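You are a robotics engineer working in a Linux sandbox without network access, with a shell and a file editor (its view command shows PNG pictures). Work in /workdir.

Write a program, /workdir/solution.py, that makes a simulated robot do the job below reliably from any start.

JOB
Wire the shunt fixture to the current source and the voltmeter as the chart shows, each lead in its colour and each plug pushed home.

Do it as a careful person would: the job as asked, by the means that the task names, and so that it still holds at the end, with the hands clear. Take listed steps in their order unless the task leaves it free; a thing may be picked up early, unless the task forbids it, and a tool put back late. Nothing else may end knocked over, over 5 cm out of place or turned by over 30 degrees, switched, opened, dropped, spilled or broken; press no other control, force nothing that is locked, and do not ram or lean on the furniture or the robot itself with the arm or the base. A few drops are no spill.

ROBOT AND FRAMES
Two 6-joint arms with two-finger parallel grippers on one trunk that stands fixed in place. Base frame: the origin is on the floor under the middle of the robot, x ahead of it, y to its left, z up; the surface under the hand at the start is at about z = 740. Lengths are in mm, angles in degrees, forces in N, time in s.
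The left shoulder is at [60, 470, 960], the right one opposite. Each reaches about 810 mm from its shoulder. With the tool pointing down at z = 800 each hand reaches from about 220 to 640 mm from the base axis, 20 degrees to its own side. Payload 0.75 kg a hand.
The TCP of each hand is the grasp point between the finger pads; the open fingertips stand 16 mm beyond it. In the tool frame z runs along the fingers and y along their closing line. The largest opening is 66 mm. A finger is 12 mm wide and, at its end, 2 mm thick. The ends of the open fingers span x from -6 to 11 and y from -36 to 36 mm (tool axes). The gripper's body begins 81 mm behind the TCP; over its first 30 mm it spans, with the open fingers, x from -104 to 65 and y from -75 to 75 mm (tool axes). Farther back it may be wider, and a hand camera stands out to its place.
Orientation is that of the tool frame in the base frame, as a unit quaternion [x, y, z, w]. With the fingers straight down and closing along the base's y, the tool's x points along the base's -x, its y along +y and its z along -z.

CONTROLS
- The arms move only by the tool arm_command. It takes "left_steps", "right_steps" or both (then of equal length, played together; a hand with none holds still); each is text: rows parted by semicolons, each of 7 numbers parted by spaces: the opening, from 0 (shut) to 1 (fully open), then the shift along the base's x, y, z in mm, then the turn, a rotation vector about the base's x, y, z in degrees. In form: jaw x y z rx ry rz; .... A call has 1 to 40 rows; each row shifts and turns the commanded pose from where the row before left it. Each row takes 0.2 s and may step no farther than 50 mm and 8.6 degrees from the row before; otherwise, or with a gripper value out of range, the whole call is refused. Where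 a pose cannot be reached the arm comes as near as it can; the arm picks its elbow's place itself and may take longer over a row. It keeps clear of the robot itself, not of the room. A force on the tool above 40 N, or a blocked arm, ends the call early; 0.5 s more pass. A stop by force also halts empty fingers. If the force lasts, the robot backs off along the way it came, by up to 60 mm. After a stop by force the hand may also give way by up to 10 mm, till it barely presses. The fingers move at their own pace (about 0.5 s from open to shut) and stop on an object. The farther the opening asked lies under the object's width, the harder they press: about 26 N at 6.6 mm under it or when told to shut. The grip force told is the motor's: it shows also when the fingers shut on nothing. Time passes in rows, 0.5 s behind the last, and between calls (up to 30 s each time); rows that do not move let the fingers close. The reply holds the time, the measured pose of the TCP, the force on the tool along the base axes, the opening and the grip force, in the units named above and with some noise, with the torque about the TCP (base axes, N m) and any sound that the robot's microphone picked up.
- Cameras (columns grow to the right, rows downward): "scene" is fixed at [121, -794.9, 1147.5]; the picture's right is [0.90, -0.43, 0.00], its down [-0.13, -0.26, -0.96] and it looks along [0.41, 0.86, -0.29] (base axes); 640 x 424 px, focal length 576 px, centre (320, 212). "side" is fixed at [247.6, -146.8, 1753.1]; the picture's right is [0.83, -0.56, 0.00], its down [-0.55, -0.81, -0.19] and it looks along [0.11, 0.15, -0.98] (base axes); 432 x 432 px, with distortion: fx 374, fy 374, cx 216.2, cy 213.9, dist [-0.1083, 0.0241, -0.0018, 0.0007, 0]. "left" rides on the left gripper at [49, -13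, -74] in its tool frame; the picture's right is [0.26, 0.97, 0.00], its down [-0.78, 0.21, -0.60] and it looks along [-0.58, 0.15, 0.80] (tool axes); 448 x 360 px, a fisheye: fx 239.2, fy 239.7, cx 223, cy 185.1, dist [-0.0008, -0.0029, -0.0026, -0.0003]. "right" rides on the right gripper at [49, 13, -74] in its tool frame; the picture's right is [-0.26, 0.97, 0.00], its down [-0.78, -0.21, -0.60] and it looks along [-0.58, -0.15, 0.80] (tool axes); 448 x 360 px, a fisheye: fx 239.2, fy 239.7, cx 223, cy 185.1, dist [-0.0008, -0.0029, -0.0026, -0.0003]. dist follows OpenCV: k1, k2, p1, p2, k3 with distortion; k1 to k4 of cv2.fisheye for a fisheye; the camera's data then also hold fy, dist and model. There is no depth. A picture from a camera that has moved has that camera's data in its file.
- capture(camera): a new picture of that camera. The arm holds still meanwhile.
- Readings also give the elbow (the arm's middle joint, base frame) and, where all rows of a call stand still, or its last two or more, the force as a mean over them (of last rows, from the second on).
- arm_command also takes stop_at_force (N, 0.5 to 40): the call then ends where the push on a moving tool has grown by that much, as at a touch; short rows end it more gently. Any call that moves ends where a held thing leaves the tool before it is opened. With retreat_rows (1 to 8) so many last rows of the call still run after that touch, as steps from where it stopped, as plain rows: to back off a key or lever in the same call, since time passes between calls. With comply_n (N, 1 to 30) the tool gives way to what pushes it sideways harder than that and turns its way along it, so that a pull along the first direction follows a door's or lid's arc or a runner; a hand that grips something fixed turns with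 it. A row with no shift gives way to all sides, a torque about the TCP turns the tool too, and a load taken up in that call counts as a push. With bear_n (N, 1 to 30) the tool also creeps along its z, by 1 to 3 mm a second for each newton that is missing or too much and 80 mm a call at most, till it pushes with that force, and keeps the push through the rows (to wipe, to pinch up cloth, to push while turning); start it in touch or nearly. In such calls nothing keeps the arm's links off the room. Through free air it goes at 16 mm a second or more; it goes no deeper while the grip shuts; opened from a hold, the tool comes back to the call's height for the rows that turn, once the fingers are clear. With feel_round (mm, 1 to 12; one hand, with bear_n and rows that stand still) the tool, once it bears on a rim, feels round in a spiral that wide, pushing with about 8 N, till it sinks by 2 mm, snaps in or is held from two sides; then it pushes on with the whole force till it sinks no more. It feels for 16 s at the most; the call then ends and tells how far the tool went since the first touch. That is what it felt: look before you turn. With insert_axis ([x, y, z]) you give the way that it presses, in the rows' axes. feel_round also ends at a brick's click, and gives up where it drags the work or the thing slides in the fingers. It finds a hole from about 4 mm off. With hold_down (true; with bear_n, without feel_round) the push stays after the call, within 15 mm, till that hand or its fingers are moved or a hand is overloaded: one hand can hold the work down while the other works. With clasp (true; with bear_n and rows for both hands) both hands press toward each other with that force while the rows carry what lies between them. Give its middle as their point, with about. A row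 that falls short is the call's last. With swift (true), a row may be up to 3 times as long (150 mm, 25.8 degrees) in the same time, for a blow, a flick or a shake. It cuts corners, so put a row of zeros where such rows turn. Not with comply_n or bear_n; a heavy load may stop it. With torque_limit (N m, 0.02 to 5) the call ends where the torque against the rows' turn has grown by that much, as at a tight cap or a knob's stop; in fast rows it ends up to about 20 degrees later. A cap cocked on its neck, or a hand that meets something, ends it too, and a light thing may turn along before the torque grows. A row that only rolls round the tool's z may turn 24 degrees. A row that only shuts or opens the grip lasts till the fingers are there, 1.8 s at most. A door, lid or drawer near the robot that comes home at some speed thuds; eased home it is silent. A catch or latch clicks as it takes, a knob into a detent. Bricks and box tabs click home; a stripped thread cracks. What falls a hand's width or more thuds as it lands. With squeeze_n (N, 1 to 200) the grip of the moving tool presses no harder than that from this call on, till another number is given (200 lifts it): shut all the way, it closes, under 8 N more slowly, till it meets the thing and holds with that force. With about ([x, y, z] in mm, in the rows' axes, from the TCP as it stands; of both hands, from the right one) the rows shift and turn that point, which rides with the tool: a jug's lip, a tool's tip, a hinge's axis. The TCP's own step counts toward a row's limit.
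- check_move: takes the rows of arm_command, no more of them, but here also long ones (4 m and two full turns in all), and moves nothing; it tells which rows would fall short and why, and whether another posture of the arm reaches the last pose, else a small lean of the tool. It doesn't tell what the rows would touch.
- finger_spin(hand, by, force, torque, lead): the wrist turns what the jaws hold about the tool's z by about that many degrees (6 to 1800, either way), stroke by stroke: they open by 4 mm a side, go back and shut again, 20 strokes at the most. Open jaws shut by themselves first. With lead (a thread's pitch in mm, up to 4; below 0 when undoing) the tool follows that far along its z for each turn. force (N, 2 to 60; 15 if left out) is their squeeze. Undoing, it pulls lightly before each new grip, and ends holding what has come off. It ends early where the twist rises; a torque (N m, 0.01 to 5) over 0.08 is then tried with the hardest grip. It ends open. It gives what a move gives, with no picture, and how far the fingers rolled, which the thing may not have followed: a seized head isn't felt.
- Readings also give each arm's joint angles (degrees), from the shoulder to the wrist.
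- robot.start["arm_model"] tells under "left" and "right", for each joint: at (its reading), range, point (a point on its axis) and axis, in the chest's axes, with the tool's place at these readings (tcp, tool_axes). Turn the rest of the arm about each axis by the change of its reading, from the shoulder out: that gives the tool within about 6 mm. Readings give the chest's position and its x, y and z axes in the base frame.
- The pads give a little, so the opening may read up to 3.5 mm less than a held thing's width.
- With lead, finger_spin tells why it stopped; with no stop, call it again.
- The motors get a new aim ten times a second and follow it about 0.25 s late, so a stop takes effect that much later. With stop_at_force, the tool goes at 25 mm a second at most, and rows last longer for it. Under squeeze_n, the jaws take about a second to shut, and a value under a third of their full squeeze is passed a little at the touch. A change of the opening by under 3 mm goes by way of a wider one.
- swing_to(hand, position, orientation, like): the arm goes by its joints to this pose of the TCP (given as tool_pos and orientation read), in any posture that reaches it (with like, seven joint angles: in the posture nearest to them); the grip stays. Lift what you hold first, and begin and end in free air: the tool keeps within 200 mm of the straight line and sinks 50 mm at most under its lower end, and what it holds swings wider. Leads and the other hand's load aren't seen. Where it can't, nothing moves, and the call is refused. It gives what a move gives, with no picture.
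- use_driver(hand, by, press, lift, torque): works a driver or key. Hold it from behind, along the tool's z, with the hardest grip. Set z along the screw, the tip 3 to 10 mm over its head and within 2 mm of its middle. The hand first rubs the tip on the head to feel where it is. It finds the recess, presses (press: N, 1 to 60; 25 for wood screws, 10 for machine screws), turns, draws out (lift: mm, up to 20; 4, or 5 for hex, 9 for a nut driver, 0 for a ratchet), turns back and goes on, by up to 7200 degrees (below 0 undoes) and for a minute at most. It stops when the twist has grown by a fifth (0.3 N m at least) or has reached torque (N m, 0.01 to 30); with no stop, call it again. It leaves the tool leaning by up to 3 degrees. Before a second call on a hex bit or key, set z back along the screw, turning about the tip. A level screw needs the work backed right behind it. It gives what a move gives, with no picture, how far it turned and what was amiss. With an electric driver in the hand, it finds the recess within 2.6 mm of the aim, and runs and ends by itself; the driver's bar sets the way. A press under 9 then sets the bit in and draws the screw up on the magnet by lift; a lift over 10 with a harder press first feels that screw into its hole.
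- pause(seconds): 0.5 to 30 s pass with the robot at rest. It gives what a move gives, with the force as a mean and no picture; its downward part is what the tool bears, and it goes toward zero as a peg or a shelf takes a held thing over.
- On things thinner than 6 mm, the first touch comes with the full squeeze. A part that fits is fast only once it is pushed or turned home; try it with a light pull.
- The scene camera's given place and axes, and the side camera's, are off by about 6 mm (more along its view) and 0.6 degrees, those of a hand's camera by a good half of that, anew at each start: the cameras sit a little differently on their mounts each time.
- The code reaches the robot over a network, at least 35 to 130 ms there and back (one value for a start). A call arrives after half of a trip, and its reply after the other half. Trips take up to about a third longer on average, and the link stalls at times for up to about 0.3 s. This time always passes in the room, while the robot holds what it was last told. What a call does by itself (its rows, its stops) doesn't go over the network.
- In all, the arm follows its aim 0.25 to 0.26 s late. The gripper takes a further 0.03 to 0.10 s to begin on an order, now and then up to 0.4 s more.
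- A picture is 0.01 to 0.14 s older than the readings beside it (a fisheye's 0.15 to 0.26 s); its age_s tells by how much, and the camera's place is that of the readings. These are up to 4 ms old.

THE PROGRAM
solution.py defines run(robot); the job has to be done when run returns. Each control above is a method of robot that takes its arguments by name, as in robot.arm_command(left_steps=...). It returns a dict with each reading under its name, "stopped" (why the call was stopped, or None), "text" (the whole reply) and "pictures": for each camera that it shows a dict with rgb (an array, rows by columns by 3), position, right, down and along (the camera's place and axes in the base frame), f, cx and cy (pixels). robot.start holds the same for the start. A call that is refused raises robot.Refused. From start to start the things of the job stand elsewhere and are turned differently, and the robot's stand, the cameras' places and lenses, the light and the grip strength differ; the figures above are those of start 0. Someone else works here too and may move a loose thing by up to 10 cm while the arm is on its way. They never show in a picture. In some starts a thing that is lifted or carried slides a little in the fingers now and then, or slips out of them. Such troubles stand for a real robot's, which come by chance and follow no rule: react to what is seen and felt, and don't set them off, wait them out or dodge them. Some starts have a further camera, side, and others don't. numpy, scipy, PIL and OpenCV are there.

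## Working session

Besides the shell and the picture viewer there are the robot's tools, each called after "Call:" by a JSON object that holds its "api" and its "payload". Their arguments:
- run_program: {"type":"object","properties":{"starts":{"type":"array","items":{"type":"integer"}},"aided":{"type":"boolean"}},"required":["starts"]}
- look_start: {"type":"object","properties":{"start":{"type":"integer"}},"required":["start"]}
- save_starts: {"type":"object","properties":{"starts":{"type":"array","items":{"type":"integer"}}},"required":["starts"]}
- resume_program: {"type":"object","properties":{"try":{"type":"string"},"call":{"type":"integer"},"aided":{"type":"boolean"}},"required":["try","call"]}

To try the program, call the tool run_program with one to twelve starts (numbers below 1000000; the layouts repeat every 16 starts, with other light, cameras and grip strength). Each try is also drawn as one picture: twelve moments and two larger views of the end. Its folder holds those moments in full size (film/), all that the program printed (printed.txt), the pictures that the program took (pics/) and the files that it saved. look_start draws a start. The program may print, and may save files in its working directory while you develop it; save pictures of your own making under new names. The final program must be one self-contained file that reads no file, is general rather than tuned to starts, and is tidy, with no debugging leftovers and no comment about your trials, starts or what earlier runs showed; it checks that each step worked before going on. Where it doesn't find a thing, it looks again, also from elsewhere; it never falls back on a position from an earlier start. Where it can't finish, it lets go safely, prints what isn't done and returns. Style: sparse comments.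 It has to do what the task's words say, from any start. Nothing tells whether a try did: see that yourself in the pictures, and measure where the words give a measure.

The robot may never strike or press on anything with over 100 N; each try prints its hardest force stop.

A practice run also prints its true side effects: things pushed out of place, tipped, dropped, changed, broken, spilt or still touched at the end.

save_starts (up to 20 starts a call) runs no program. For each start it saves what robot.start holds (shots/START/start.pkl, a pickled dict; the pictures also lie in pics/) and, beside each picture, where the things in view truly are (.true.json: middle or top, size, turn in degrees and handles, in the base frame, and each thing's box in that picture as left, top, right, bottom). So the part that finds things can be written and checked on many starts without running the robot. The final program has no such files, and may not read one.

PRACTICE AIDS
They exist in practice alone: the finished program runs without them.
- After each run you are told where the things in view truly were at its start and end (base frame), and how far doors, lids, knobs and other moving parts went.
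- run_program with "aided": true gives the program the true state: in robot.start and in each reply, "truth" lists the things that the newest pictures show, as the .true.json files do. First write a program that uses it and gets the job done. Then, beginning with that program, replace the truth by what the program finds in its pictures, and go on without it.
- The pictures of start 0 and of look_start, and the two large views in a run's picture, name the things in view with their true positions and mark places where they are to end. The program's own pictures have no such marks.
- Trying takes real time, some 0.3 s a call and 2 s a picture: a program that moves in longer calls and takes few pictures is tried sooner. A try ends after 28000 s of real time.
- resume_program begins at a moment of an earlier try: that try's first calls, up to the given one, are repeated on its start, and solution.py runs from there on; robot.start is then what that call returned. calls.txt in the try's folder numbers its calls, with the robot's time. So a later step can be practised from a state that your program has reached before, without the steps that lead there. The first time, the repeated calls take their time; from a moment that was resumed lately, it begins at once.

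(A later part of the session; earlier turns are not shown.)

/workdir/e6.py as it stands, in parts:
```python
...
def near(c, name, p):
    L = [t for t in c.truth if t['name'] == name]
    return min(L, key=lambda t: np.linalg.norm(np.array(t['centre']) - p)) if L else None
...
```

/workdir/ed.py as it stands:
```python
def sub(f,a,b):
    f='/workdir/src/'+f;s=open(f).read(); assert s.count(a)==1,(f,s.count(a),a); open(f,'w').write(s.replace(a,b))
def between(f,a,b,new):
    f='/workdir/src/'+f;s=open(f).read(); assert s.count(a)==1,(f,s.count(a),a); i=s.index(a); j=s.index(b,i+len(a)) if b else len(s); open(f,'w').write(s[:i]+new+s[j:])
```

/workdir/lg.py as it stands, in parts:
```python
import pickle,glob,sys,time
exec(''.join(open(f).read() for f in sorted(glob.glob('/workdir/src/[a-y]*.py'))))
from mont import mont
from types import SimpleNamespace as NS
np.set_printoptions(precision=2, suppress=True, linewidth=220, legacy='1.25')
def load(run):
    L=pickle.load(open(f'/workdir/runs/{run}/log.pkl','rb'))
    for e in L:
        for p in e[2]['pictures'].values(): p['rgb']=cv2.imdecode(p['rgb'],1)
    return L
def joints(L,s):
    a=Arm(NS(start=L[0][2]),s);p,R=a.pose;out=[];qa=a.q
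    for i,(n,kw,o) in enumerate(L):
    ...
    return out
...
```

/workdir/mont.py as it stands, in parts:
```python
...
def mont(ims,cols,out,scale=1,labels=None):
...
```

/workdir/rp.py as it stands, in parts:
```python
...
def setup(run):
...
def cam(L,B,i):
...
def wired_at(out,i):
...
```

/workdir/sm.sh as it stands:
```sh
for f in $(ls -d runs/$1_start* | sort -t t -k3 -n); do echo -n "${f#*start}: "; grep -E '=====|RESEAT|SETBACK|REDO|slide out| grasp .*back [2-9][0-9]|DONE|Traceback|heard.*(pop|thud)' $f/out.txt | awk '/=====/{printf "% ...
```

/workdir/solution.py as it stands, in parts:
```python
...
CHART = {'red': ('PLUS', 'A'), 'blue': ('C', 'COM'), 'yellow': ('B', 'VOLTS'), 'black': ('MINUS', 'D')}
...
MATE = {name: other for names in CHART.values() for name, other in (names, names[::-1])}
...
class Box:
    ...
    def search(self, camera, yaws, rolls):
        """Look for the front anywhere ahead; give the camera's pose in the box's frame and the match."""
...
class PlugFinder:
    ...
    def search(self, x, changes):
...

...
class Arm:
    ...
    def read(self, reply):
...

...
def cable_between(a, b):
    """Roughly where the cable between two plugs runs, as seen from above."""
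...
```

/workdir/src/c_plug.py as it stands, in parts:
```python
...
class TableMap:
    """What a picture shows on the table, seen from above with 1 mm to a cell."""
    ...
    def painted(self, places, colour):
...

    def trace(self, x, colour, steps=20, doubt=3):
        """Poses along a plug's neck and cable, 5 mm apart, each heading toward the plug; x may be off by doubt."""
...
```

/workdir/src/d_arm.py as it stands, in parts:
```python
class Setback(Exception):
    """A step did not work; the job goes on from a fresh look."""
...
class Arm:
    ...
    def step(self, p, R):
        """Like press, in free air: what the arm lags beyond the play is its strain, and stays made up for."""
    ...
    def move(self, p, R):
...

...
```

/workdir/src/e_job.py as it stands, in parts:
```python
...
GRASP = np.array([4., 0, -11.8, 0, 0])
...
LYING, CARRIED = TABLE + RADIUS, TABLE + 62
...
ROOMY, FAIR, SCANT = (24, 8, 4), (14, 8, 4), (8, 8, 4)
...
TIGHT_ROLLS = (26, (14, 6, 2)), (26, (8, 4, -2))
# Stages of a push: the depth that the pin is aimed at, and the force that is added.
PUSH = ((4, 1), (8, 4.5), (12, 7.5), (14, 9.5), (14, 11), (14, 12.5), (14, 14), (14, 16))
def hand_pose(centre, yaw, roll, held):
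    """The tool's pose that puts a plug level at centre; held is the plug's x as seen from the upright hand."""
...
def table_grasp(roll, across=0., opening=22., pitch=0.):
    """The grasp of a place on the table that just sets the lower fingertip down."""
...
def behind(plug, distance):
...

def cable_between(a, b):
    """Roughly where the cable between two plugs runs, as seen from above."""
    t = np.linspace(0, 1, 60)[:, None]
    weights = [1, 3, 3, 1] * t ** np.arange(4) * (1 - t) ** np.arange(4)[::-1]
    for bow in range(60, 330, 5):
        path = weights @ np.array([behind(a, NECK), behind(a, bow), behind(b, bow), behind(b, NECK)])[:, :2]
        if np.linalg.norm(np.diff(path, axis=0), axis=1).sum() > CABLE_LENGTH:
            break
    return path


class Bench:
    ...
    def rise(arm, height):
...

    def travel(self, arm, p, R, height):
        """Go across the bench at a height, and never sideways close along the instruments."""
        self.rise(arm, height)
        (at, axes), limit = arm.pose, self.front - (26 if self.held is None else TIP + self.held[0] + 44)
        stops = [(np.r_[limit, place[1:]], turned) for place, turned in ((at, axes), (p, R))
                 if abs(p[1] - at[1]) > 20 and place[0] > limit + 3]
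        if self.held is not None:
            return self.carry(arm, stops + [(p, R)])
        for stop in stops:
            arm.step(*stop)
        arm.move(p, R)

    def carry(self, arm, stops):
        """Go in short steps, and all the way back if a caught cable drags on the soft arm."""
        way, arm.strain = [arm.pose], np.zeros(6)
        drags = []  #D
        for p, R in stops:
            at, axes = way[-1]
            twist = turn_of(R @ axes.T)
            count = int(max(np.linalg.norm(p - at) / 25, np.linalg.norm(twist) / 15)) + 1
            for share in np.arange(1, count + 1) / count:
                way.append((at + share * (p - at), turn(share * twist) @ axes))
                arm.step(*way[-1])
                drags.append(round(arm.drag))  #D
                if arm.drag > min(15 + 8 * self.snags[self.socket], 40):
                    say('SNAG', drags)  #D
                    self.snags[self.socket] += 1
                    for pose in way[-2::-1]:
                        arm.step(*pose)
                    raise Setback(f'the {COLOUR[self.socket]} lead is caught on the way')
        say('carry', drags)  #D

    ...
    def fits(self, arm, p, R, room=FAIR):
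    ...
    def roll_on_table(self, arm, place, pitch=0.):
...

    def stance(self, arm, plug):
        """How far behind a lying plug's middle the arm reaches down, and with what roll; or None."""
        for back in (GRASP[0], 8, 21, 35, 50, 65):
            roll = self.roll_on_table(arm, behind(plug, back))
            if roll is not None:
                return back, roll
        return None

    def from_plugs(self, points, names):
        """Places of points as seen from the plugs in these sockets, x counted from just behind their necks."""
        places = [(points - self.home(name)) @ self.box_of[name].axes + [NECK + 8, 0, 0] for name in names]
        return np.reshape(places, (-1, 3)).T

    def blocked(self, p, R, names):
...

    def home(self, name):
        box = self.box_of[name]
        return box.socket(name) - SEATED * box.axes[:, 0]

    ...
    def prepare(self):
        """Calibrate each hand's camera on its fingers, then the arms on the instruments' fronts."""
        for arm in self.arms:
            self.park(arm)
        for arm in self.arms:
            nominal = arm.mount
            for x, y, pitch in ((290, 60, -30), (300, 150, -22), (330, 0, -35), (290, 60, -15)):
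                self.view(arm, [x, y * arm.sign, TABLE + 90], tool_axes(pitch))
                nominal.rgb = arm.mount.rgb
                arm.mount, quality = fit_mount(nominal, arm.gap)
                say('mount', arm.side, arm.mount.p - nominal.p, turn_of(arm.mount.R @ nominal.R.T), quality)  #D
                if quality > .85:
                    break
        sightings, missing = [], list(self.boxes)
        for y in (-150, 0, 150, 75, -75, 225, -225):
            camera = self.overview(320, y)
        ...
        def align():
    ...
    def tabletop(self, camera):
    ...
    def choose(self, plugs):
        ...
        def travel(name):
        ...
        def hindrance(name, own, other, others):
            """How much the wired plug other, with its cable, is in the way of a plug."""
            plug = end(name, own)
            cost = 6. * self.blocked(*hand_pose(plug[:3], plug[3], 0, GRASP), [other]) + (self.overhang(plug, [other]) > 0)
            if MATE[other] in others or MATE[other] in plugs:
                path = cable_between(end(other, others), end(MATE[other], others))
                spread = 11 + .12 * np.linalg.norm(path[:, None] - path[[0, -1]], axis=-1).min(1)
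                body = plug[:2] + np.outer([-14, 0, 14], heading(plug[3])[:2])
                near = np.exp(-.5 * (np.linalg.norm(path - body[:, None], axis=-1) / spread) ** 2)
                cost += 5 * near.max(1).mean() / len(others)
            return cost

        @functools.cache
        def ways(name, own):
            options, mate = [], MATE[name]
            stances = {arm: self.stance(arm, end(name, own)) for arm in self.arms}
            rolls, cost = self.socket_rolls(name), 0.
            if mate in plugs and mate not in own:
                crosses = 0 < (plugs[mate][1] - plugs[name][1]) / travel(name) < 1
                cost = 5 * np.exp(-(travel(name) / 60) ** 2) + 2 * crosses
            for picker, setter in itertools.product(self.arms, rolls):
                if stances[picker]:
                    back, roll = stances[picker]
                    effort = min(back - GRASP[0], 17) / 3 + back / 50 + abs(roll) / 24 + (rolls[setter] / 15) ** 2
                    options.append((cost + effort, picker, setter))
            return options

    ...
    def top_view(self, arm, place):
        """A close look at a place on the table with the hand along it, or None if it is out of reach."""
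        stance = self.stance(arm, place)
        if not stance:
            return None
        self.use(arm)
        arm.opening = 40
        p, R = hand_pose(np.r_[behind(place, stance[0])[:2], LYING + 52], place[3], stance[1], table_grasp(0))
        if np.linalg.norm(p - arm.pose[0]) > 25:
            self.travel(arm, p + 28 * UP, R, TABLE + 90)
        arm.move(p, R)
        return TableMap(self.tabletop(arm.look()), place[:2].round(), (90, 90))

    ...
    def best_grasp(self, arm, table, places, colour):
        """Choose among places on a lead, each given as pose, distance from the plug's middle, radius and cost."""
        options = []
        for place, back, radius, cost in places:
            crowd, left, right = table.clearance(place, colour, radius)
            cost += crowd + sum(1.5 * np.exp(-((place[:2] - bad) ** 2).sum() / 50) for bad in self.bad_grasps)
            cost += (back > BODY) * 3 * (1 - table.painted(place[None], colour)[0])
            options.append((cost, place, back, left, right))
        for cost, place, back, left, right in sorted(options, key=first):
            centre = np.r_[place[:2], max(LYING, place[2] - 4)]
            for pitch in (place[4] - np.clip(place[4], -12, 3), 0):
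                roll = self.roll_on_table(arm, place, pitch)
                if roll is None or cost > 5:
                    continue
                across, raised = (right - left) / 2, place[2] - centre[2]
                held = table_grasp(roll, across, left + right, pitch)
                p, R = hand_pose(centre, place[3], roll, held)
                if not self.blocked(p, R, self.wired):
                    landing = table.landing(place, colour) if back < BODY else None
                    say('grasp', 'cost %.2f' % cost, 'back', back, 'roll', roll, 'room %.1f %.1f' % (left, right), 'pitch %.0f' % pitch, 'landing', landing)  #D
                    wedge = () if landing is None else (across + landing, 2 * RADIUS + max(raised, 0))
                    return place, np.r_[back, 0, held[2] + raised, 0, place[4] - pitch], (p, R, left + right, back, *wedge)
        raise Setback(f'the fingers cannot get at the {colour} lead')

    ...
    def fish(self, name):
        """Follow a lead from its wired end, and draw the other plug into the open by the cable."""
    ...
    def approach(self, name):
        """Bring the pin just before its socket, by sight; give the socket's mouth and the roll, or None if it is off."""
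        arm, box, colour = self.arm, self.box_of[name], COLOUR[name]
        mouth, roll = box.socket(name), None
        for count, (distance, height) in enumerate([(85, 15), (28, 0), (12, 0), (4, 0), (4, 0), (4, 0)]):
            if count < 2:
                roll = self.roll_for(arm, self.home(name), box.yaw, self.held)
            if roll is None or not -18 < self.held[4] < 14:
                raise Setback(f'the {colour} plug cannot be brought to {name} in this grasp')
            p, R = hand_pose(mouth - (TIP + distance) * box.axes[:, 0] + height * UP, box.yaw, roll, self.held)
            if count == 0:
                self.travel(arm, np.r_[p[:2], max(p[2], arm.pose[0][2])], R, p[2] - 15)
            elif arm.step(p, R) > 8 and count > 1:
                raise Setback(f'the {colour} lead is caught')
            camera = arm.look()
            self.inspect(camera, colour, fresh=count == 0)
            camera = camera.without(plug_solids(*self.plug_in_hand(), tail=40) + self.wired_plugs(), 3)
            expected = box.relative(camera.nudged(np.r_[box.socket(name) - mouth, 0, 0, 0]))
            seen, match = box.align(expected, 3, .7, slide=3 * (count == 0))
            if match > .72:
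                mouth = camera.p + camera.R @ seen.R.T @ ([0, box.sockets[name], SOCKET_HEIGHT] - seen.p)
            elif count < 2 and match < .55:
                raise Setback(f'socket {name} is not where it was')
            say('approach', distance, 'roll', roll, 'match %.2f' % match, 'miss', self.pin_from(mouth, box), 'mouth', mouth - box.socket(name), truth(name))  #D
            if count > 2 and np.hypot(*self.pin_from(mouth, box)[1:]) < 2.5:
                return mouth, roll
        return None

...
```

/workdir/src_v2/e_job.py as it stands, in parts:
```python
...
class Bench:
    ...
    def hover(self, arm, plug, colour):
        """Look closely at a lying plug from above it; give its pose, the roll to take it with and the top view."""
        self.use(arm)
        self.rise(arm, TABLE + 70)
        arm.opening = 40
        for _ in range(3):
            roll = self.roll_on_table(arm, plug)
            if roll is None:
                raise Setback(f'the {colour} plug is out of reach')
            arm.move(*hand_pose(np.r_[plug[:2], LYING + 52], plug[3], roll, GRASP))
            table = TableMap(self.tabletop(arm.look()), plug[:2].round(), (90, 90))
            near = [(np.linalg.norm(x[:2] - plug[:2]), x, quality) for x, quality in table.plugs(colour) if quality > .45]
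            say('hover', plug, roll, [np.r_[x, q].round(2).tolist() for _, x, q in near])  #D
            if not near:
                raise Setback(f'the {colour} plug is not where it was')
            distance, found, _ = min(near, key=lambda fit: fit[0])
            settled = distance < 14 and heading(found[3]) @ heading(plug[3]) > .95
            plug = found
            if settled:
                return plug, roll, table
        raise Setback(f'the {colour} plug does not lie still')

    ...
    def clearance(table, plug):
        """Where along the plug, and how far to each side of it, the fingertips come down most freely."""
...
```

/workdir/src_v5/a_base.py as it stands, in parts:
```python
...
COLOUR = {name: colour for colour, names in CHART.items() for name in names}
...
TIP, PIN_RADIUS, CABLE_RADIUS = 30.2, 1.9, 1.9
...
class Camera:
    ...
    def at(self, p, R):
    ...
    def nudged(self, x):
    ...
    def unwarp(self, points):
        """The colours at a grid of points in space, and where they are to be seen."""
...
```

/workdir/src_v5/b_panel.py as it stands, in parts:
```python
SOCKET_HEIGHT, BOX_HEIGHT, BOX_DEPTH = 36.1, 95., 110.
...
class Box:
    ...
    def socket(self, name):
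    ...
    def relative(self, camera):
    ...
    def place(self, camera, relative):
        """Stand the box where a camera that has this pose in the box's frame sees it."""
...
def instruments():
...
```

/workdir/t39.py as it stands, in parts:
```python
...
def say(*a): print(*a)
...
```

View /workdir/v/a.png

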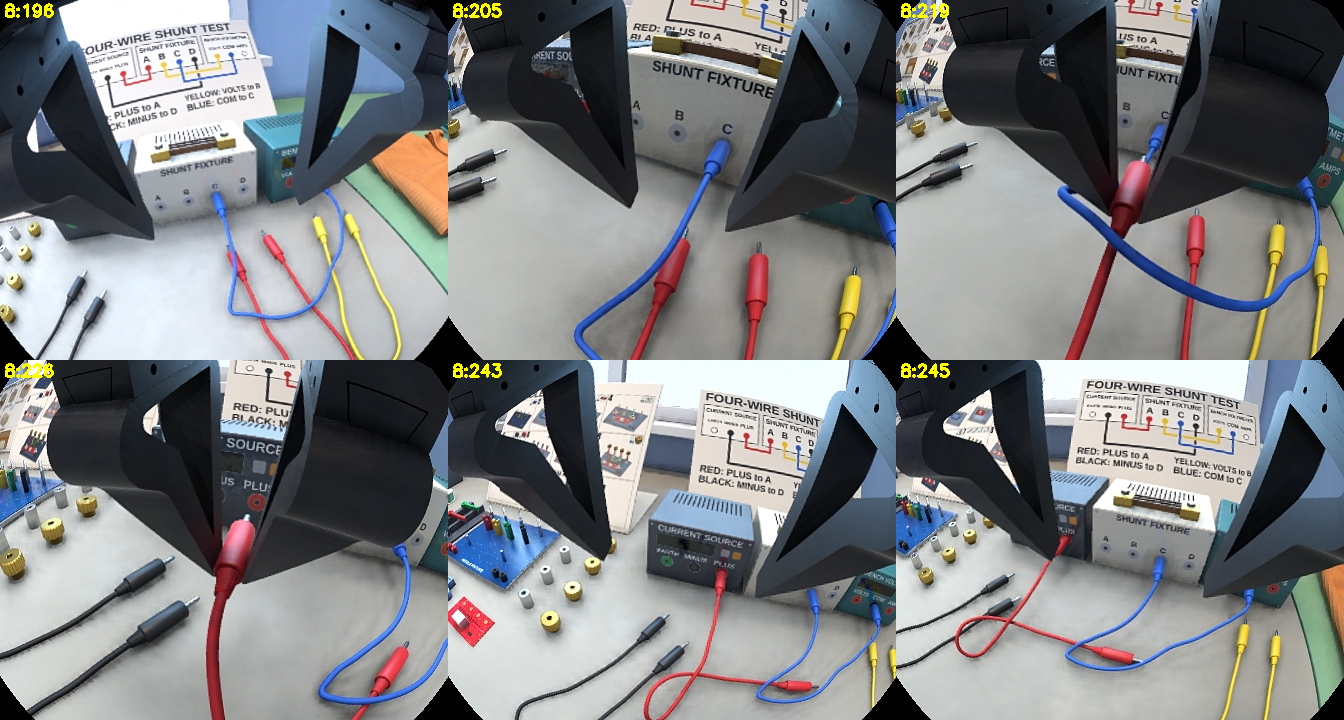

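```bash
cd /workdir && cat > t52.py <<'E'
import re,glob,sys,numpy as np,cv2
import solution as S
Y={'MINUS':148,'PLUS':110,'A':47,'B':9,'C':-29,'D':-67,'VOLTS':-130,'COM':-168}
rows=[]
for f in sorted(sum((glob.glob(f'runs/{r}_start*/out.txt') for r in sys.argv[1:]),[])):
    T=open(f).read().split('\n');wired=[];cur=None
    dy=-50 if int(f.split('start')[1].split('/')[0])%16==4 else 0
    segs=re.split(r'(?m)^(?=\d+ =====)',open(f).read())[1:]
    for s in segs:
        m=re.match(r'(\d+) ===== (\w+) \[(.*?)\] (\w+) (\w+)',s);n=m[2];p=np.array(m[3].split(),float)
        s=s.split(' loose ')[0]
        enc=[]
        for c,(a,b) in S.CHART.items():
            if a in wired and b in wired:
                A,B=(np.array([482,Y[k]+dy,776,0,0.]) for k in(a,b))
                P=np.vstack([S.cable_between(A,B),[[500,B[1]],[500,A[1]]]]).astype(np.float32)
                d=cv2.pointPolygonTest(P,(p[0],p[1]),True)
                if d>-12:
                    y=Y[n]+dy;bey=max(y-max(A[1],B[1]),min(A[1],B[1])-y)
                    enc.append((c,round(d),round(bey)))
        dr=[max(eval(x)) for x in re.findall(r'(?:carry|SNAG) (\[.*\])',s)]
        ev=re.findall(r'heard pop|SNAG|SETBACK',s)
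        rows.append((f[5:-8],m[1],n,'second' if S.MATE[n] in wired else 'first',enc,max(dr or [0]),ev))
        if re.search(r'check '+n+' ',s) and n not in wired: wired.append(n)
import collections
G=collections.defaultdict(list)
for r in rows:
    w=[e for e in r[4] if e[2]>0]
    k=(r[2],r[3],tuple(e[0] for e in w)) if w else ('enclosed' if r[4] else 'free',r[3])
    G[k].append(str(r[5])+''.join(e[0] if e[0]=='h' else e[1] for e in r[6]))
for k,v in sorted(G.items(),key=str):
    print(k,len(v),' '.join(v) if len(v)<30 else ' '.join(x for x in v if not x.isdigit() or int(x)>5))
E
python3 t52.py 012 013 014 016
```

```text
('A', 'first', ('blue',)) 2 3EEEEEEEEEEEEE 2
('A', 'second', ('blue', 'yellow')) 5 4 5 4 24NE 4
('A', 'second', ('blue',)) 13 0 0E 0 8 6 20NE 3 0E 6 6 5 0E 5
('A', 'second', ('yellow',)) 7 0 0E 0E 0E 0E 0E 0
('B', 'first', ('blue',)) 11 0 0 4 4 3 6 2 3 4 3 5
('B', 'second', ('blue',)) 9 0E 4 4 0E 3E 19NE 33NE 0E 5E
('C', 'first', ('red',)) 2 4 3
('C', 'second', ('red',)) 13 0 0 0E 0E 4 3 5E 4 3 3 15NE 5E 3
('COM', 'first', ('black',)) 4 3 3 8 6h
('COM', 'first', ('red',)) 1 28NE
('COM', 'first', ('yellow', 'black')) 1 5
('COM', 'first', ('yellow',)) 2 0 5
('COM', 'second', ('red',)) 1 14
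('COM', 'second', ('yellow',)) 1 31h
('D', 'first', ('red',)) 1 12
('MINUS', 'second', ('red',)) 1 4
('PLUS', 'first', ('blue',)) 5 2E 2 16NE 3 6
('PLUS', 'first', ('yellow',)) 2 0 2
('enclosed', 'first') 3 0E 0 4E
('enclosed', 'second') 55 0E 0E 0E 0E 0E 0E 0E 0E 0E 0E 0E 4E 0E 4E 15NE 0E 20NE 3E 0E 0E 0E 0E 0E 8E 0E 0E 0E 0E 0E 0E 0E 0E 0E 7 6E 3E
('free', 'first') 130 0E 2E 0E 20NE 3E 6 4E 17NE 3E
('free', 'second') 115 0E 0E 0E 2E 2E 4E 2E 0E 0E 0E 0E 0E 0E 0E 0E 0E 0E 3E 2E 2E 2E
```

```bash
cd /workdir && rm -rf src_v6 && cp -r src src_v6 && cat t39.py t51.py rp.py; python3 t39.py 2>&1 | cut -c1-200
```

```text
exec(open('lg.py').read())
import json
def say(*a): print(*a)
import builtins
B=Bench(NS(start=load('009_start0')[0][2]))
for s in range(16):
    T={}
    for c in('side','scene','left','right'):
        for t in json.load(open(f'shots/{s}/pics/000_{c}.true.json'))['things']: T[(t['name'],tuple(t['centre']))]=t
    T=list(T.values())
    for b in B.boxes:
        t=([t for t in T if t['name']==b.title.lower()]+[dict(yaw=-90,centre=[550,{'C':148,'S':-7,'B':-162}[b.title[0]]])])[0];b.yaw=(t['yaw']+180)%180-90;b.origin=np.r_[t['centre'][:2],740]-b.axes@[55,0,0]
    plugs={}
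    for c,names in CHART.items():
        P=sorted([t for t in T if t['name']==c+' banana plug'],key=lambda t:t['centre'][1])
        if len(P)!=2: print('missing',c);continue
        for n,t in zip(sorted(names,key=lambda n:B.home(n)[1]),P):
            yaw=(t['yaw']+180)%180-90;plugs[n]=behind(np.r_[t['centre'][:2],746,yaw,0],5)
    t0=time.time();print(s,end=' ');B.choose(plugs)
print(time.time()-t0)
from rp import *
def say(*a): print(*a)
ims=[]
for run,name in (('014_start9','C'),('014_start22','C'),('014_start38','C'),('014_start39','B'),('014_start26','A')):
    L,B,out=setup(run);B.prepared=True
    I=[int(l.split()[0]) for l in out.splitlines() if ' loose ' in l]
    j=[k for k,i in enumerate(I) if i>{'014_start9':560,'014_start22':450,'014_start38':520,'014_start39':665,'014_start26':460}[run]][0]
    caps=[i for i in range(I[j-1]+1,I[j]+1) if L[i][0]=='capture'][-10:]
    B.wired=set(COLOUR)-{name}
    B.maps=[TableMap(B.tabletop(cam(L,B,i)),(380,0),(160,350)) for i in caps]
    colour=COLOUR[name];start=np.r_[B.home(MATE[name]),B.box_of[MATE[name]].yaw,0];t0=time.time()
    table,path=max(((t,t.trace(start,colour,68)) for t in B.maps),key=lambda f:f[0].painted(f[1],colour).sum())
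    print(run,len(caps),time.time()-t0,table.painted(path,colour).sum())
    im=(table.camera.unwarp(table.points)[0]*255*(.5+.5*table.seen[...,None])).astype(np.uint8)[...,::-1].copy()
    for k,p in enumerate(path): cv2.circle(im,(int(p[1]-table.corner[1]),int(p[0]-table.corner[0])),1,(0,255,0) if k>=40 else (255,0,255),-1)
    def tv(arm,place): cv2.circle(im,(int(place[1]-table.corner[1]),int(place[0]-table.corner[0])),8,(255,255,255),1); raise Setback('x')
    B.top_view=tv
    for n in range(3):
        try: B.fish(name)
        except Setback as e: print(e) if str(e)!='x' else 0
    ims.append(im[::-1,::-1].copy())
mont(ims,2,'v/a.png',1.1,['']*5)
"""replay a logged run through the current code up to a call (the code must make the same calls)"""
from lg import *
import re
def setup(run):
    L=load(run); out=open(f'/workdir/runs/{run}/out.txt').read()
    global say
    B=Bench(NS(start=L[0][2]))
    for arm in B.arms:
        m=re.findall(r'mount %s \[(.*?)\] \[(.*?)\]'%arm.side,out)[-1]
        arm.mount=arm.mount.nudged(np.array((m[0]+' '+m[1]).split(),float))
    l=[l for l in out.splitlines() if ' calibrated ' in l][0]
    arr=[np.array([float(v) for v in a.split(',')]) for a in re.findall(r'array\(\[(.*?)\]\)',l)]
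    yaws=[float(v) for v in re.findall(r'\]\), (-?[\d.e-]+)\)',l)]
    for arm,o in zip(B.arms,arr[:2]): arm.offset=o
    for b,o,y in zip(B.boxes,arr[2:],yaws): b.origin,b.yaw=o,y
    return L,B,out
def cam(L,B,i):
    side=L[i][1]['camera'];arm=B.arms[side=='right']
    k=i-1
    while side+'_steps' not in L[k][1]: k-=1
    arm.read(L[k][2]);arm.robot=NS(capture=lambda camera:L[i][2]);B.arm=arm
    return arm.look()
def wired_at(out,i):
    return {m[2] for m in re.finditer(r'^(\d+) check (\w+)',out,re.M) if int(m[1])<=i}
_B=None
def restore(d):
    global _B
    if _B is None: _B=Bench(NS(start=load('009_start0')[0][2]))
    c=Camera.__new__(Camera);c.__dict__=dict(d['cam']);c.rgb=cv2.imdecode(c.rgb,1).astype(np.float32)/255;c.clear=np.unpackbits(c.clear).reshape(c.rgb.shape[:2])>0
    for b,(o,y) in zip(_B.boxes,d['boxes']): b.origin,b.yaw=o,y
    _B.wired=d['wired']
    return _B,c
0 plan COM(rr 0.1) C(rr 0.2) PLUS(ll 1.6) A(rr 1.7) D(lr 7.1) MINUS(ll 0.1) B(rr 3.4) VOLTS(rr 0.1)
1 plan B(rr 0.3) VOLTS(rr 0.1) COM(rr 1.3) C(rr 0.4) PLUS(ll 2.4) A(rr 2.9) D(lr 3.3) MINUS(ll 0.1)
2 plan COM(rr 0.5) C(ll 0.5) PLUS(ll 2.0) A(rr 1.8) D(lr 2.5) MINUS(ll 0.1) B(rr 3.9) VOLTS(rr 0.2)
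3 plan PLUS(ll 0.3) A(rl 1.4) COM(rr 1.1) C(rr 4.1) D(lr 4.3) MINUS(ll 0.1) B(rr 1.9) VOLTS(rr 0.1)
4 plan PLUS(rl 1.1) A(rr 1.2) COM(rr 0.2) C(rr 0.9) D(lr 3.7) MINUS(ll 0.1) B(rr 0.3) VOLTS(rr 0.1)
5 plan PLUS(ll 0.2) A(ll 0.2) D(lr 4.5) MINUS(ll 0.1) C(ll 4.9) COM(rr 1.9) B(rr 2.8) VOLTS(rr 2.3)
6 plan PLUS(ll 0.2) A(ll 0.1) B(rr 0.2) VOLTS(rr 0.1) COM(rr 6.0) C(ll 3.4) D(rr 5.5) MINUS(ll 1.1)
7 plan PLUS(rl 1.1) A(rr 1.5) D(lr 1.9) MINUS(ll 0.1) VOLTS(rr 2.9) B(rr 0.2) COM(rr 4.1) C(rr 4.9)
8 plan B(rr 0.2) VOLTS(rr 0.1) COM(rr 3.3) C(ll 0.5) PLUS(ll 5.6) A(rr 2.0) D(lr 4.0) MINUS(ll 0.1)
9 plan D(lr 1.1) MINUS(ll 0.1) COM(rr 0.4) C(ll 0.6) PLUS(ll 5.4) A(rr 1.9) B(rr 3.4) VOLTS(rr 0.1)
10 plan PLUS(ll 0.3) A(rr 1.5) B(rr 0.2) VOLTS(rr 0.1) COM(rr 5.1) C(rr 4.0) D(lr 4.7) MINUS(ll 0.1)
11 plan B(rr 0.3) VOLTS(rr 0.1) COM(rr 0.6) C(ll 0.5) PLUS(ll 5.1) A(rr 2.3) D(lr 3.2) MINUS(ll 0.1)
12 plan PLUS(ll 0.2) A(rl 1.4) D(lr 1.9) MINUS(ll 0.1) B(rr 0.2) VOLTS(rr 0.2) COM(rr 4.4) C(rr 4.6)
13 plan PLUS(ll 0.1) A(ll 0.2) COM(rr 0.8) C(rr 4.6) D(lr 3.6) MINUS(ll 0.1) B(rr 4.6) VOLTS(rr 0.5)
14 plan PLUS(rl 1.1) A(rl 1.4) COM(rr 0.1) C(rr 0.3) D(rr 1.5) MINUS(ll 0.1) B(rr 0.5) VOLTS(rr 0.1)
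15 plan PLUS(ll 0.3) A(rl 1.4) B(rr 0.2) VOLTS(rr 0.1) COM(rr 4.9) C(rr 3.3) D(lr 3.2) MINUS(ll 0.1)
2.184487819671631
```

```bash
cd /workdir && cat ed.py && python3 - <<'E'
from ed import *
f='src/e_job.py'
sub(f,'''def cable_between(a, b):''','''def skewed(place, angle):
    """A place as the hand meets it when turned toward the instruments by up to angle; the fingers then turn the lead."""
    return place - [0, 0, 0, np.clip(place[3], -angle, angle), 0]


def cable_between(a, b):''')
between(f,'''    def travel(self, arm, p, R, height):''','''    def carry(self''','''    def travel(self, arm, p, R, height):
        """Go across the bench at a height, and never sideways close along the instruments.

        A plug that comes up inside the loop of a wired lead first goes forward, so that the loop slides off its neck.
        """
        self.rise(arm, height)
        (at, axes), limit = arm.pose, self.front - (26 if self.held is None else TIP + self.held[0] + 44)
        stops = [(np.r_[limit, place[1:]], turned) for place, turned in ((at, axes), (p, R))
                 if abs(p[1] - at[1]) > 20 and place[0] > limit + 3]
        if self.held is None:
            for stop in stops:
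                arm.step(*stop)
            return arm.move(p, R)
        if any(self.beyond_loop(name, at[1], p[1]) > 20 for name in self.wired if MATE[name] in self.wired):
            ahead = (np.r_[x, at[1:]] for x in np.arange(limit, at[0] + 15, -12))
            stops = [(place, R) for place in ahead if self.fits(arm, place, R, SCANT)][:1] + stops
            say('FORWARD', stops[0][0] - at if stops else None, p - at)  #D
        self.carry(arm, stops + [(p, R)])

''')
sub(f,'''    def home(self, name):''','''    def beyond_loop(self, name, start, end):
        """How far a way across the bench, from y = start to y = end, leads out of the loop of a wired lead."""
        right, left = sorted(self.home(other)[1] for other in (name, MATE[name]))
        return max(right - end, end - left, 0) * (right - 20 < start < left + 20)

    def home(self, name):''')
sub(f,'''                cost += 5 * near.max(1).mean() / len(others)
''','''                cost += 5 * near.max(1).mean() / len(others)
            if MATE[other] in others:
                cost += 2 * np.tanh(self.beyond_loop(other, plug[1], self.home(name)[1]) / 80)
''')
between(f,'''    def stance(self, arm, plug):''','''    def from_plugs''','''    def stance(self, arm, plug):
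        """How the arm reaches down at a lying plug: how far behind its middle, how skewed and how rolled; or None."""
        for back, skew in STANCES:
            roll = self.roll_on_table(arm, skewed(behind(plug, back), skew))
            if roll is not None:
                return back, skew, roll
        return None

''')
sub(f,'''# Stages of a push''','''STANCES = (4, 0), (8, 0), (4, 20), (21, 0), (35, 0), (50, 0), (65, 0), (4, 40), (35, 40), (65, 40)
# Stages of a push''')
sub(f,'''                    back, roll = stances[picker]
                    effort = min(back - GRASP[0], 17) / 3 + back / 50 + abs(roll) / 24 + (rolls[setter] / 15) ** 2
                    options.append((cost + effort, picker, setter))
''','''                    back, skew, roll = stances[picker]
                    effort = min(back - GRASP[0], 17) / 3 + back / 50 + skew / 6 + abs(roll) / 24
                    options.append((cost + effort + (rolls[setter] / 15) ** 2, picker, setter))
''')
sub(f,'''        p, R = hand_pose(np.r_[behind(place, stance[0])[:2], LYING + 52], place[3], stance[1], table_grasp(0))
''','''        x, y, _, yaw, _ = skewed(behind(place, stance[0]), stance[1])
        p, R = hand_pose(np.array([x, y, LYING + 52]), yaw, stance[2], table_grasp(0))
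''')
sub(f,'''            options.append((cost, place, back, left, right))
''','''            for skew in {min(abs(place[3]), angle) for angle in (0, 20, 40)}:
                options.append((cost + skew / 14, skewed(place, skew), back, left + .16 * skew, right + .16 * skew))
''')
sub(f,'''            for arm in self.arms:
                roll = self.roll_on_table(arm, place)
                if roll is not None and paint > .5 and not self.blocked(*hand_pose(place[:3], place[3], roll, GRASP), self.wired):
                    crowd = table.clearance(place, colour, CABLE_RADIUS)[0]
                    options.append((abs(back - wish) / 40 + abs(roll) / 12 + abs(place[3]) / 90 + crowd, arm, place, back))
''','''            cost = abs(back - wish) / 40 + abs(place[3]) / 90 + table.clearance(place, colour, CABLE_RADIUS)[0]
            for arm, skew in itertools.product(self.arms, (0, 40) if paint > .5 else ()):
                grip = skewed(place, skew)
                roll = self.roll_on_table(arm, grip)
                if roll is not None and not self.blocked(*hand_pose(grip[:3], grip[3], roll, GRASP), self.wired):
                    options.append((cost + abs(roll) / 12 + skew / 20, arm, place, back))
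''')
sub(f,'''            expected = box.relative(camera.nudged(np.r_[box.socket(name) - mouth, 0, 0, 0]))
            seen, match = box.align(expected, 3, .7, slide=3 * (count == 0))
            if match > .72:
                mouth = camera.p + camera.R @ seen.R.T @ ([0, box.sockets[name], SOCKET_HEIGHT] - seen.p)
            elif count < 2 and match < .55:
''','''            shifts = [box.socket(name) - mouth] + [np.zeros(3)] * (count == 1)
            seen, match = max((box.align(box.relative(camera.nudged(np.r_[shift, 0, 0, 0])), 3, .7, slide=3 * (count < 2))
                               for shift in shifts), key=second)
            if match > (.72 if count else .85):
                mouth = camera.p + camera.R @ seen.R.T @ ([0, box.sockets[name], SOCKET_HEIGHT] - seen.p)
            elif count == 1 and match < .55:
''')
E
python3 build.py && python3 t39.py 2>&1 | cut -c1-200
```

```text
def sub(f,a,b):
    f='/workdir/src/'+f;s=open(f).read(); assert s.count(a)==1,(f,s.count(a),a); open(f,'w').write(s.replace(a,b))
def between(f,a,b,new):
    f='/workdir/src/'+f;s=open(f).read(); assert s.count(a)==1,(f,s.count(a),a); i=s.index(a); j=s.index(b,i+len(a)) if b else len(s); open(f,'w').write(s[:i]+new+s[j:])
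1637 lines
0 plan COM(rr 0.1) C(rr 0.2) PLUS(ll 1.6) A(rr 1.7) D(lr 7.1) MINUS(ll 0.1) B(rr 3.4) VOLTS(rr 0.1)
1 plan B(rr 0.3) VOLTS(rr 0.1) COM(rr 1.3) C(rr 0.4) PLUS(ll 2.4) A(rr 2.9) D(lr 3.3) MINUS(ll 0.1)
2 plan COM(rr 0.5) C(ll 0.5) PLUS(ll 2.0) A(rr 1.8) D(lr 2.5) MINUS(ll 0.1) B(rr 3.9) VOLTS(rr 0.2)
3 plan PLUS(ll 0.3) A(rl 1.4) COM(rr 1.1) C(rr 4.1) D(lr 4.3) MINUS(ll 0.1) B(rr 1.9) VOLTS(rr 0.1)
4 plan PLUS(rl 1.1) A(rr 1.2) COM(rr 0.2) C(rr 0.9) D(lr 3.7) MINUS(ll 0.1) B(rr 0.3) VOLTS(rr 0.1)
5 plan PLUS(ll 0.2) A(ll 0.2) D(lr 4.5) MINUS(ll 0.1) C(ll 4.9) COM(rr 1.9) B(rr 2.8) VOLTS(rr 2.3)
6 plan PLUS(ll 0.2) A(ll 0.1) B(rr 0.2) VOLTS(rr 0.1) COM(rr 6.0) C(ll 3.4) D(rr 5.5) MINUS(ll 1.1)
7 plan PLUS(rl 1.1) A(rr 1.5) D(lr 1.9) MINUS(ll 0.1) VOLTS(rr 2.9) B(rr 0.2) COM(rr 4.1) C(rr 4.9)
8 plan B(rr 0.2) VOLTS(rr 0.1) COM(rr 3.3) C(ll 0.5) PLUS(ll 5.6) A(rr 2.0) D(lr 4.0) MINUS(ll 0.1)
9 plan D(lr 1.1) MINUS(ll 0.1) COM(rr 0.4) C(ll 0.6) PLUS(ll 5.4) A(rr 1.9) B(rr 3.4) VOLTS(rr 0.1)
10 plan PLUS(ll 0.3) A(rr 1.5) B(rr 0.2) VOLTS(rr 0.1) COM(rr 5.1) C(rr 4.0) D(lr 4.7) MINUS(ll 0.1)
11 plan B(rr 0.3) VOLTS(rr 0.1) COM(rr 0.6) C(ll 0.5) PLUS(ll 5.1) A(rr 2.3) D(lr 3.2) MINUS(ll 0.1)
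12 plan PLUS(ll 0.2) A(rl 1.4) D(lr 1.9) MINUS(ll 0.1) B(rr 0.2) VOLTS(rr 0.2) COM(rr 4.4) C(rr 4.6)
13 plan PLUS(ll 0.1) A(ll 0.2) COM(rr 0.8) C(rr 4.6) D(lr 3.6) MINUS(ll 0.1) B(rr 4.6) VOLTS(rr 0.5)
14 plan PLUS(rl 1.1) A(rl 1.4) COM(rr 0.1) C(rr 0.3) D(rr 1.5) MINUS(ll 0.1) B(rr 0.5) VOLTS(rr 0.1)
15 plan PLUS(ll 0.3) A(rl 1.4) B(rr 0.2) VOLTS(rr 0.1) COM(rr 4.9) C(rr 3.3) D(lr 3.2) MINUS(ll 0.1)
2.158914804458618Traceback (most recent call last):
  File "<stdin>", line 3, in <module>
  File "/workdir/ed.py", line 2, in sub
    f='/workdir/src/'+f;s=open(f).read(); assert s.count(a)==1,(f,s.count(a),a); open(f,'w').write(s.replace(a,b))
                          ~~~~^^^
FileNotFoundError: [Errno 2] No such file or directory: '/workdir/src/src/e_job.py'
```

```bash
cd /workdir && python3 - <<'E'
from ed import *
f='e_job.py'
sub(f,'''def cable_between(a, b):''','''def skewed(place, angle):
    """A place as the hand meets it when turned toward the instruments by up to angle; the fingers then turn the lead."""
    return place - [0, 0, 0, np.clip(place[3], -angle, angle), 0]


def cable_between(a, b):''')
between(f,'''    def travel(self, arm, p, R, height):''','''    def carry(self''','''    def travel(self, arm, p, R, height):
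        """Go across the bench at a height, and never sideways close along the instruments.

        A plug that comes up inside the loop of a wired lead first goes forward, so that the loop slides off its neck.
        """
        self.rise(arm, height)
        (at, axes), limit = arm.pose, self.front - (26 if self.held is None else TIP + self.held[0] + 44)
        stops = [(np.r_[limit, place[1:]], turned) for place, turned in ((at, axes), (p, R))
                 if abs(p[1] - at[1]) > 20 and place[0] > limit + 3]
        if self.held is None:
            for stop in stops:
                arm.step(*stop)
            return arm.move(p, R)
        if any(self.beyond_loop(name, at[1], p[1]) > 20 for name in self.wired if MATE[name] in self.wired):
            ahead = (np.r_[x, at[1:]] for x in np.arange(limit, at[0] + 15, -12))
            stops = [(place, R) for place in ahead if self.fits(arm, place, R, SCANT)][:1] + stops
            say('FORWARD', stops[0][0] - at if stops else None, p - at)  #D
        self.carry(arm, stops + [(p, R)])

''')
sub(f,'''    def home(self, name):''','''    def beyond_loop(self, name, start, end):
        """How far a way across the bench, from y = start to y = end, leads out of the loop of a wired lead."""
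        right, left = sorted(self.home(other)[1] for other in (name, MATE[name]))
        return max(right - end, end - left, 0) * (right - 20 < start < left + 20)

    def home(self, name):''')
sub(f,'''                cost += 5 * near.max(1).mean() / len(others)
''','''                cost += 5 * near.max(1).mean() / len(others)
            if MATE[other] in others:
                cost += 2 * np.tanh(self.beyond_loop(other, plug[1], self.home(name)[1]) / 80)
''')
between(f,'''    def stance(self, arm, plug):''','''    def from_plugs''','''    def stance(self, arm, plug):
        """How the arm reaches down at a lying plug: how far behind its middle, how skewed and how rolled; or None."""
        for back, skew in STANCES:
            roll = self.roll_on_table(arm, skewed(behind(plug, back), skew))
            if roll is not None:
                return back, skew, roll
        return None

''')
sub(f,'''# Stages of a push''','''STANCES = (4, 0), (8, 0), (4, 20), (21, 0), (35, 0), (50, 0), (65, 0), (4, 40), (35, 40), (65, 40)
# Stages of a push''')
sub(f,'''                    back, roll = stances[picker]
                    effort = min(back - GRASP[0], 17) / 3 + back / 50 + abs(roll) / 24 + (rolls[setter] / 15) ** 2
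                    options.append((cost + effort, picker, setter))
''','''                    back, skew, roll = stances[picker]
                    effort = min(back - GRASP[0], 17) / 3 + back / 50 + skew / 6 + abs(roll) / 24
                    options.append((cost + effort + (rolls[setter] / 15) ** 2, picker, setter))
''')
sub(f,'''        p, R = hand_pose(np.r_[behind(place, stance[0])[:2], LYING + 52], place[3], stance[1], table_grasp(0))
''','''        x, y, _, yaw, _ = skewed(behind(place, stance[0]), stance[1])
        p, R = hand_pose(np.array([x, y, LYING + 52]), yaw, stance[2], table_grasp(0))
''')
sub(f,'''            options.append((cost, place, back, left, right))
''','''            options += [(cost + skew / 14, skewed(place, skew), back, left + .16 * skew, right + .16 * skew)
                        for skew in {min(abs(place[3]), angle) for angle in (0, 20, 40)} if cost < 5]
''')
sub(f,'''                if roll is None or cost > 5:
''','''                if roll is None:
''')
sub(f,'''            for arm in self.arms:
                roll = self.roll_on_table(arm, place)
                if roll is not None and paint > .5 and not self.blocked(*hand_pose(place[:3], place[3], roll, GRASP), self.wired):
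                    crowd = table.clearance(place, colour, CABLE_RADIUS)[0]
                    options.append((abs(back - wish) / 40 + abs(roll) / 12 + abs(place[3]) / 90 + crowd, arm, place, back))
''','''            cost = abs(back - wish) / 40 + abs(place[3]) / 90 + table.clearance(place, colour, CABLE_RADIUS)[0]
            for arm, skew in itertools.product(self.arms, (0, 40) if paint > .5 else ()):
                grip = skewed(place, skew)
                roll = self.roll_on_table(arm, grip)
                if roll is not None and not self.blocked(*hand_pose(grip[:3], grip[3], roll, GRASP), self.wired):
                    options.append((cost + abs(roll) / 12 + skew / 20, arm, place, back))
''')
sub(f,'''            expected = box.relative(camera.nudged(np.r_[box.socket(name) - mouth, 0, 0, 0]))
            seen, match = box.align(expected, 3, .7, slide=3 * (count == 0))
            if match > .72:
                mouth = camera.p + camera.R @ seen.R.T @ ([0, box.sockets[name], SOCKET_HEIGHT] - seen.p)
            elif count < 2 and match < .55:
''','''            shifts = [box.socket(name) - mouth] + [np.zeros(3)] * (count == 1)
            seen, match = max((box.align(box.relative(camera.nudged(np.r_[shift, 0, 0, 0])), 3, .7, slide=3 * (count < 2))
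                               for shift in shifts), key=second)
            if match > (.72 if count else .85):
                mouth = camera.p + camera.R @ seen.R.T @ ([0, box.sockets[name], SOCKET_HEIGHT] - seen.p)
            elif count == 1 and match < .55:
''')
sub(f,"""say('grasp', 'cost %.2f' % cost,""","""say('grasp', 'cost %.2f' % cost, 'yaw %.0f/%.0f' % (place[3], places[0][0][3]),""")
E
sed -i 's/ grasp .\*back/ grasp .*back/; s/\[tug%s\] ",\$6/[tug%s] ",$8/' sm.sh
python3 build.py && python3 t39.py 2>&1 | cut -c1-200
```

```text
1661 lines
0 plan PLUS(ll 0.7) A(rl 1.5) COM(rr 0.1) C(rr 6.6) D(lr 10.7) MINUS(ll 0.1) B(rr 5.2) VOLTS(rr 0.1)
1 plan PLUS(ll 0.4) A(rl 1.4) B(rr 0.3) VOLTS(rr 0.1) COM(rr 9.2) C(rr 7.3) D(lr 3.3) MINUS(ll 0.1)
2 plan COM(rr 0.5) C(ll 0.5) PLUS(ll 5.8) A(rr 4.7) D(lr 2.5) MINUS(ll 0.1) B(rr 5.7) VOLTS(rr 0.2)
3 plan PLUS(ll 0.3) A(rl 1.4) COM(rr 1.1) C(rr 7.0) D(lr 4.3) MINUS(ll 0.1) B(rr 3.7) VOLTS(rr 0.1)
4 plan PLUS(rl 1.1) A(rr 1.2) COM(rr 0.2) C(rr 0.9) D(lr 3.7) MINUS(ll 0.1) B(rr 0.3) VOLTS(rr 0.1)
5 plan PLUS(ll 0.2) A(ll 0.2) C(ll 7.8) COM(rr 1.9) D(lr 8.8) MINUS(ll 0.1) B(rr 4.6) VOLTS(rr 2.3)
6 plan COM(rr 0.3) C(ll 0.5) D(rr 0.6) MINUS(ll 0.1) PLUS(ll 10.0) A(ll 9.3) B(rr 5.4) VOLTS(rr 0.2)
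7 plan PLUS(rl 1.1) A(rr 1.5) VOLTS(rr 2.9) B(rr 0.2) COM(rr 4.7) C(rr 7.7) D(lr 3.3) MINUS(ll 0.1)
8 plan COM(rr 0.5) C(ll 0.5) PLUS(ll 8.8) A(rr 4.7) D(lr 3.3) MINUS(ll 0.1) B(rr 6.5) VOLTS(rr 1.1)
9 plan COM(rr 0.3) C(ll 0.5) D(lr 1.8) MINUS(ll 0.1) PLUS(ll 9.1) A(rr 4.8) B(rr 5.1) VOLTS(rr 0.1)
10 plan PLUS(ll 0.3) A(rr 1.5) B(rr 0.2) VOLTS(rr 0.1) COM(rr 6.9) C(rr 6.9) D(lr 4.7) MINUS(ll 0.1)
11 plan PLUS(ll 0.2) A(rl 1.4) B(rr 0.3) VOLTS(rr 0.1) COM(rr 9.1) C(ll 7.5) D(lr 3.2) MINUS(ll 0.1)
12 plan PLUS(ll 0.2) A(rl 1.4) B(rr 0.2) VOLTS(rr 0.2) COM(rr 6.0) C(rr 7.4) D(lr 3.3) MINUS(ll 0.1)
13 plan PLUS(ll 0.1) A(ll 0.2) COM(rr 0.8) C(rr 7.5) D(lr 3.6) MINUS(ll 0.1) B(rr 6.3) VOLTS(rr 0.5)
14 plan PLUS(rl 1.1) A(rl 1.4) COM(rr 0.1) C(rr 0.3) D(rr 1.5) MINUS(ll 0.1) B(rr 0.5) VOLTS(rr 0.1)
15 plan PLUS(ll 0.3) A(rl 1.4) B(rr 0.2) VOLTS(rr 0.1) COM(rr 8.9) C(rr 6.3) D(lr 3.2) MINUS(ll 0.1)
2.7144734859466553
```

```bash
cd /workdir && cat > t53.py <<'E'
from rp import *
def say(*a): print(*a)
ims=[]
for run,name,at in (('016_start0','MINUS',259),('016_start8','MINUS',437),('016_start26','D',594),('016_start0','PLUS',425),('016_start9','C',252),('016_start9','C',542)):
    L,B,out=setup(run);B.prepared=True
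    I=[int(l.split()[0]) for l in out.splitlines() if ' loose ' in l]
    j=[k for k,i in enumerate(I) if i>=at][0]
    caps=[i for i in range(I[j]-10,I[j]+1) if L[i][0]=='capture'][-3:]
    B.wired=wired_at(out,at)-{name}
    B.maps=[TableMap(B.tabletop(cam(L,B,i)),(380,0),(160,350)) for i in caps]
    colour=COLOUR[name];start=np.r_[B.home(MATE[name]),B.box_of[MATE[name]].yaw,0];t0=time.time()
    table,path=max(((t,t.trace(start,colour,74)) for t in B.maps),key=lambda f:f[0].painted(f[1],colour).sum())
    print(run,len(caps),time.time()-t0,table.painted(path,colour).sum())
    im=(table.camera.unwarp(table.points)[0]*255*(.5+.5*table.seen[...,None])).astype(np.uint8)[...,::-1].copy()
    for k,p in enumerate(path): cv2.circle(im,(int(p[1]-table.corner[1]),int(p[0]-table.corner[0])),1,(0,255,0) if k>=50 else (255,0,255),-1)
    def tv(arm,place): cv2.circle(im,(int(place[1]-table.corner[1]),int(place[0]-table.corner[0])),8,(255,255,255),1); raise Setback('x')
    B.top_view=tv
    for n in range(3):
        try: B.fish(name)
        except Setback as e: print(e) if str(e)!='x' else 0
    ims.append(im[::-1,::-1].copy())
mont(ims,2,'v/a.png',1.0,['']*6)
E
python3 t53.py
```

```text
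016_start0 3 2.851839542388916 35.943665
the black cable cannot be followed
the black cable cannot be followed
the black cable cannot be followed
016_start8 3 3.449976921081543 39.514565
the black cable cannot be followed
the black cable cannot be followed
the black cable cannot be followed
016_start26 3 2.8904690742492676 30.0
the black cable cannot be followed
the black cable cannot be followed
the black cable cannot be followed
016_start0 3 2.9731976985931396 39.0
the red cable cannot be followed
the red cable cannot be followed
the red cable cannot be followed
016_start9 3 3.050858497619629 41.746834
016_start9 3 3.291405200958252 35.952606
the blue cable cannot be followed
the blue cable cannot be followed
the blue cable cannot be followed
```

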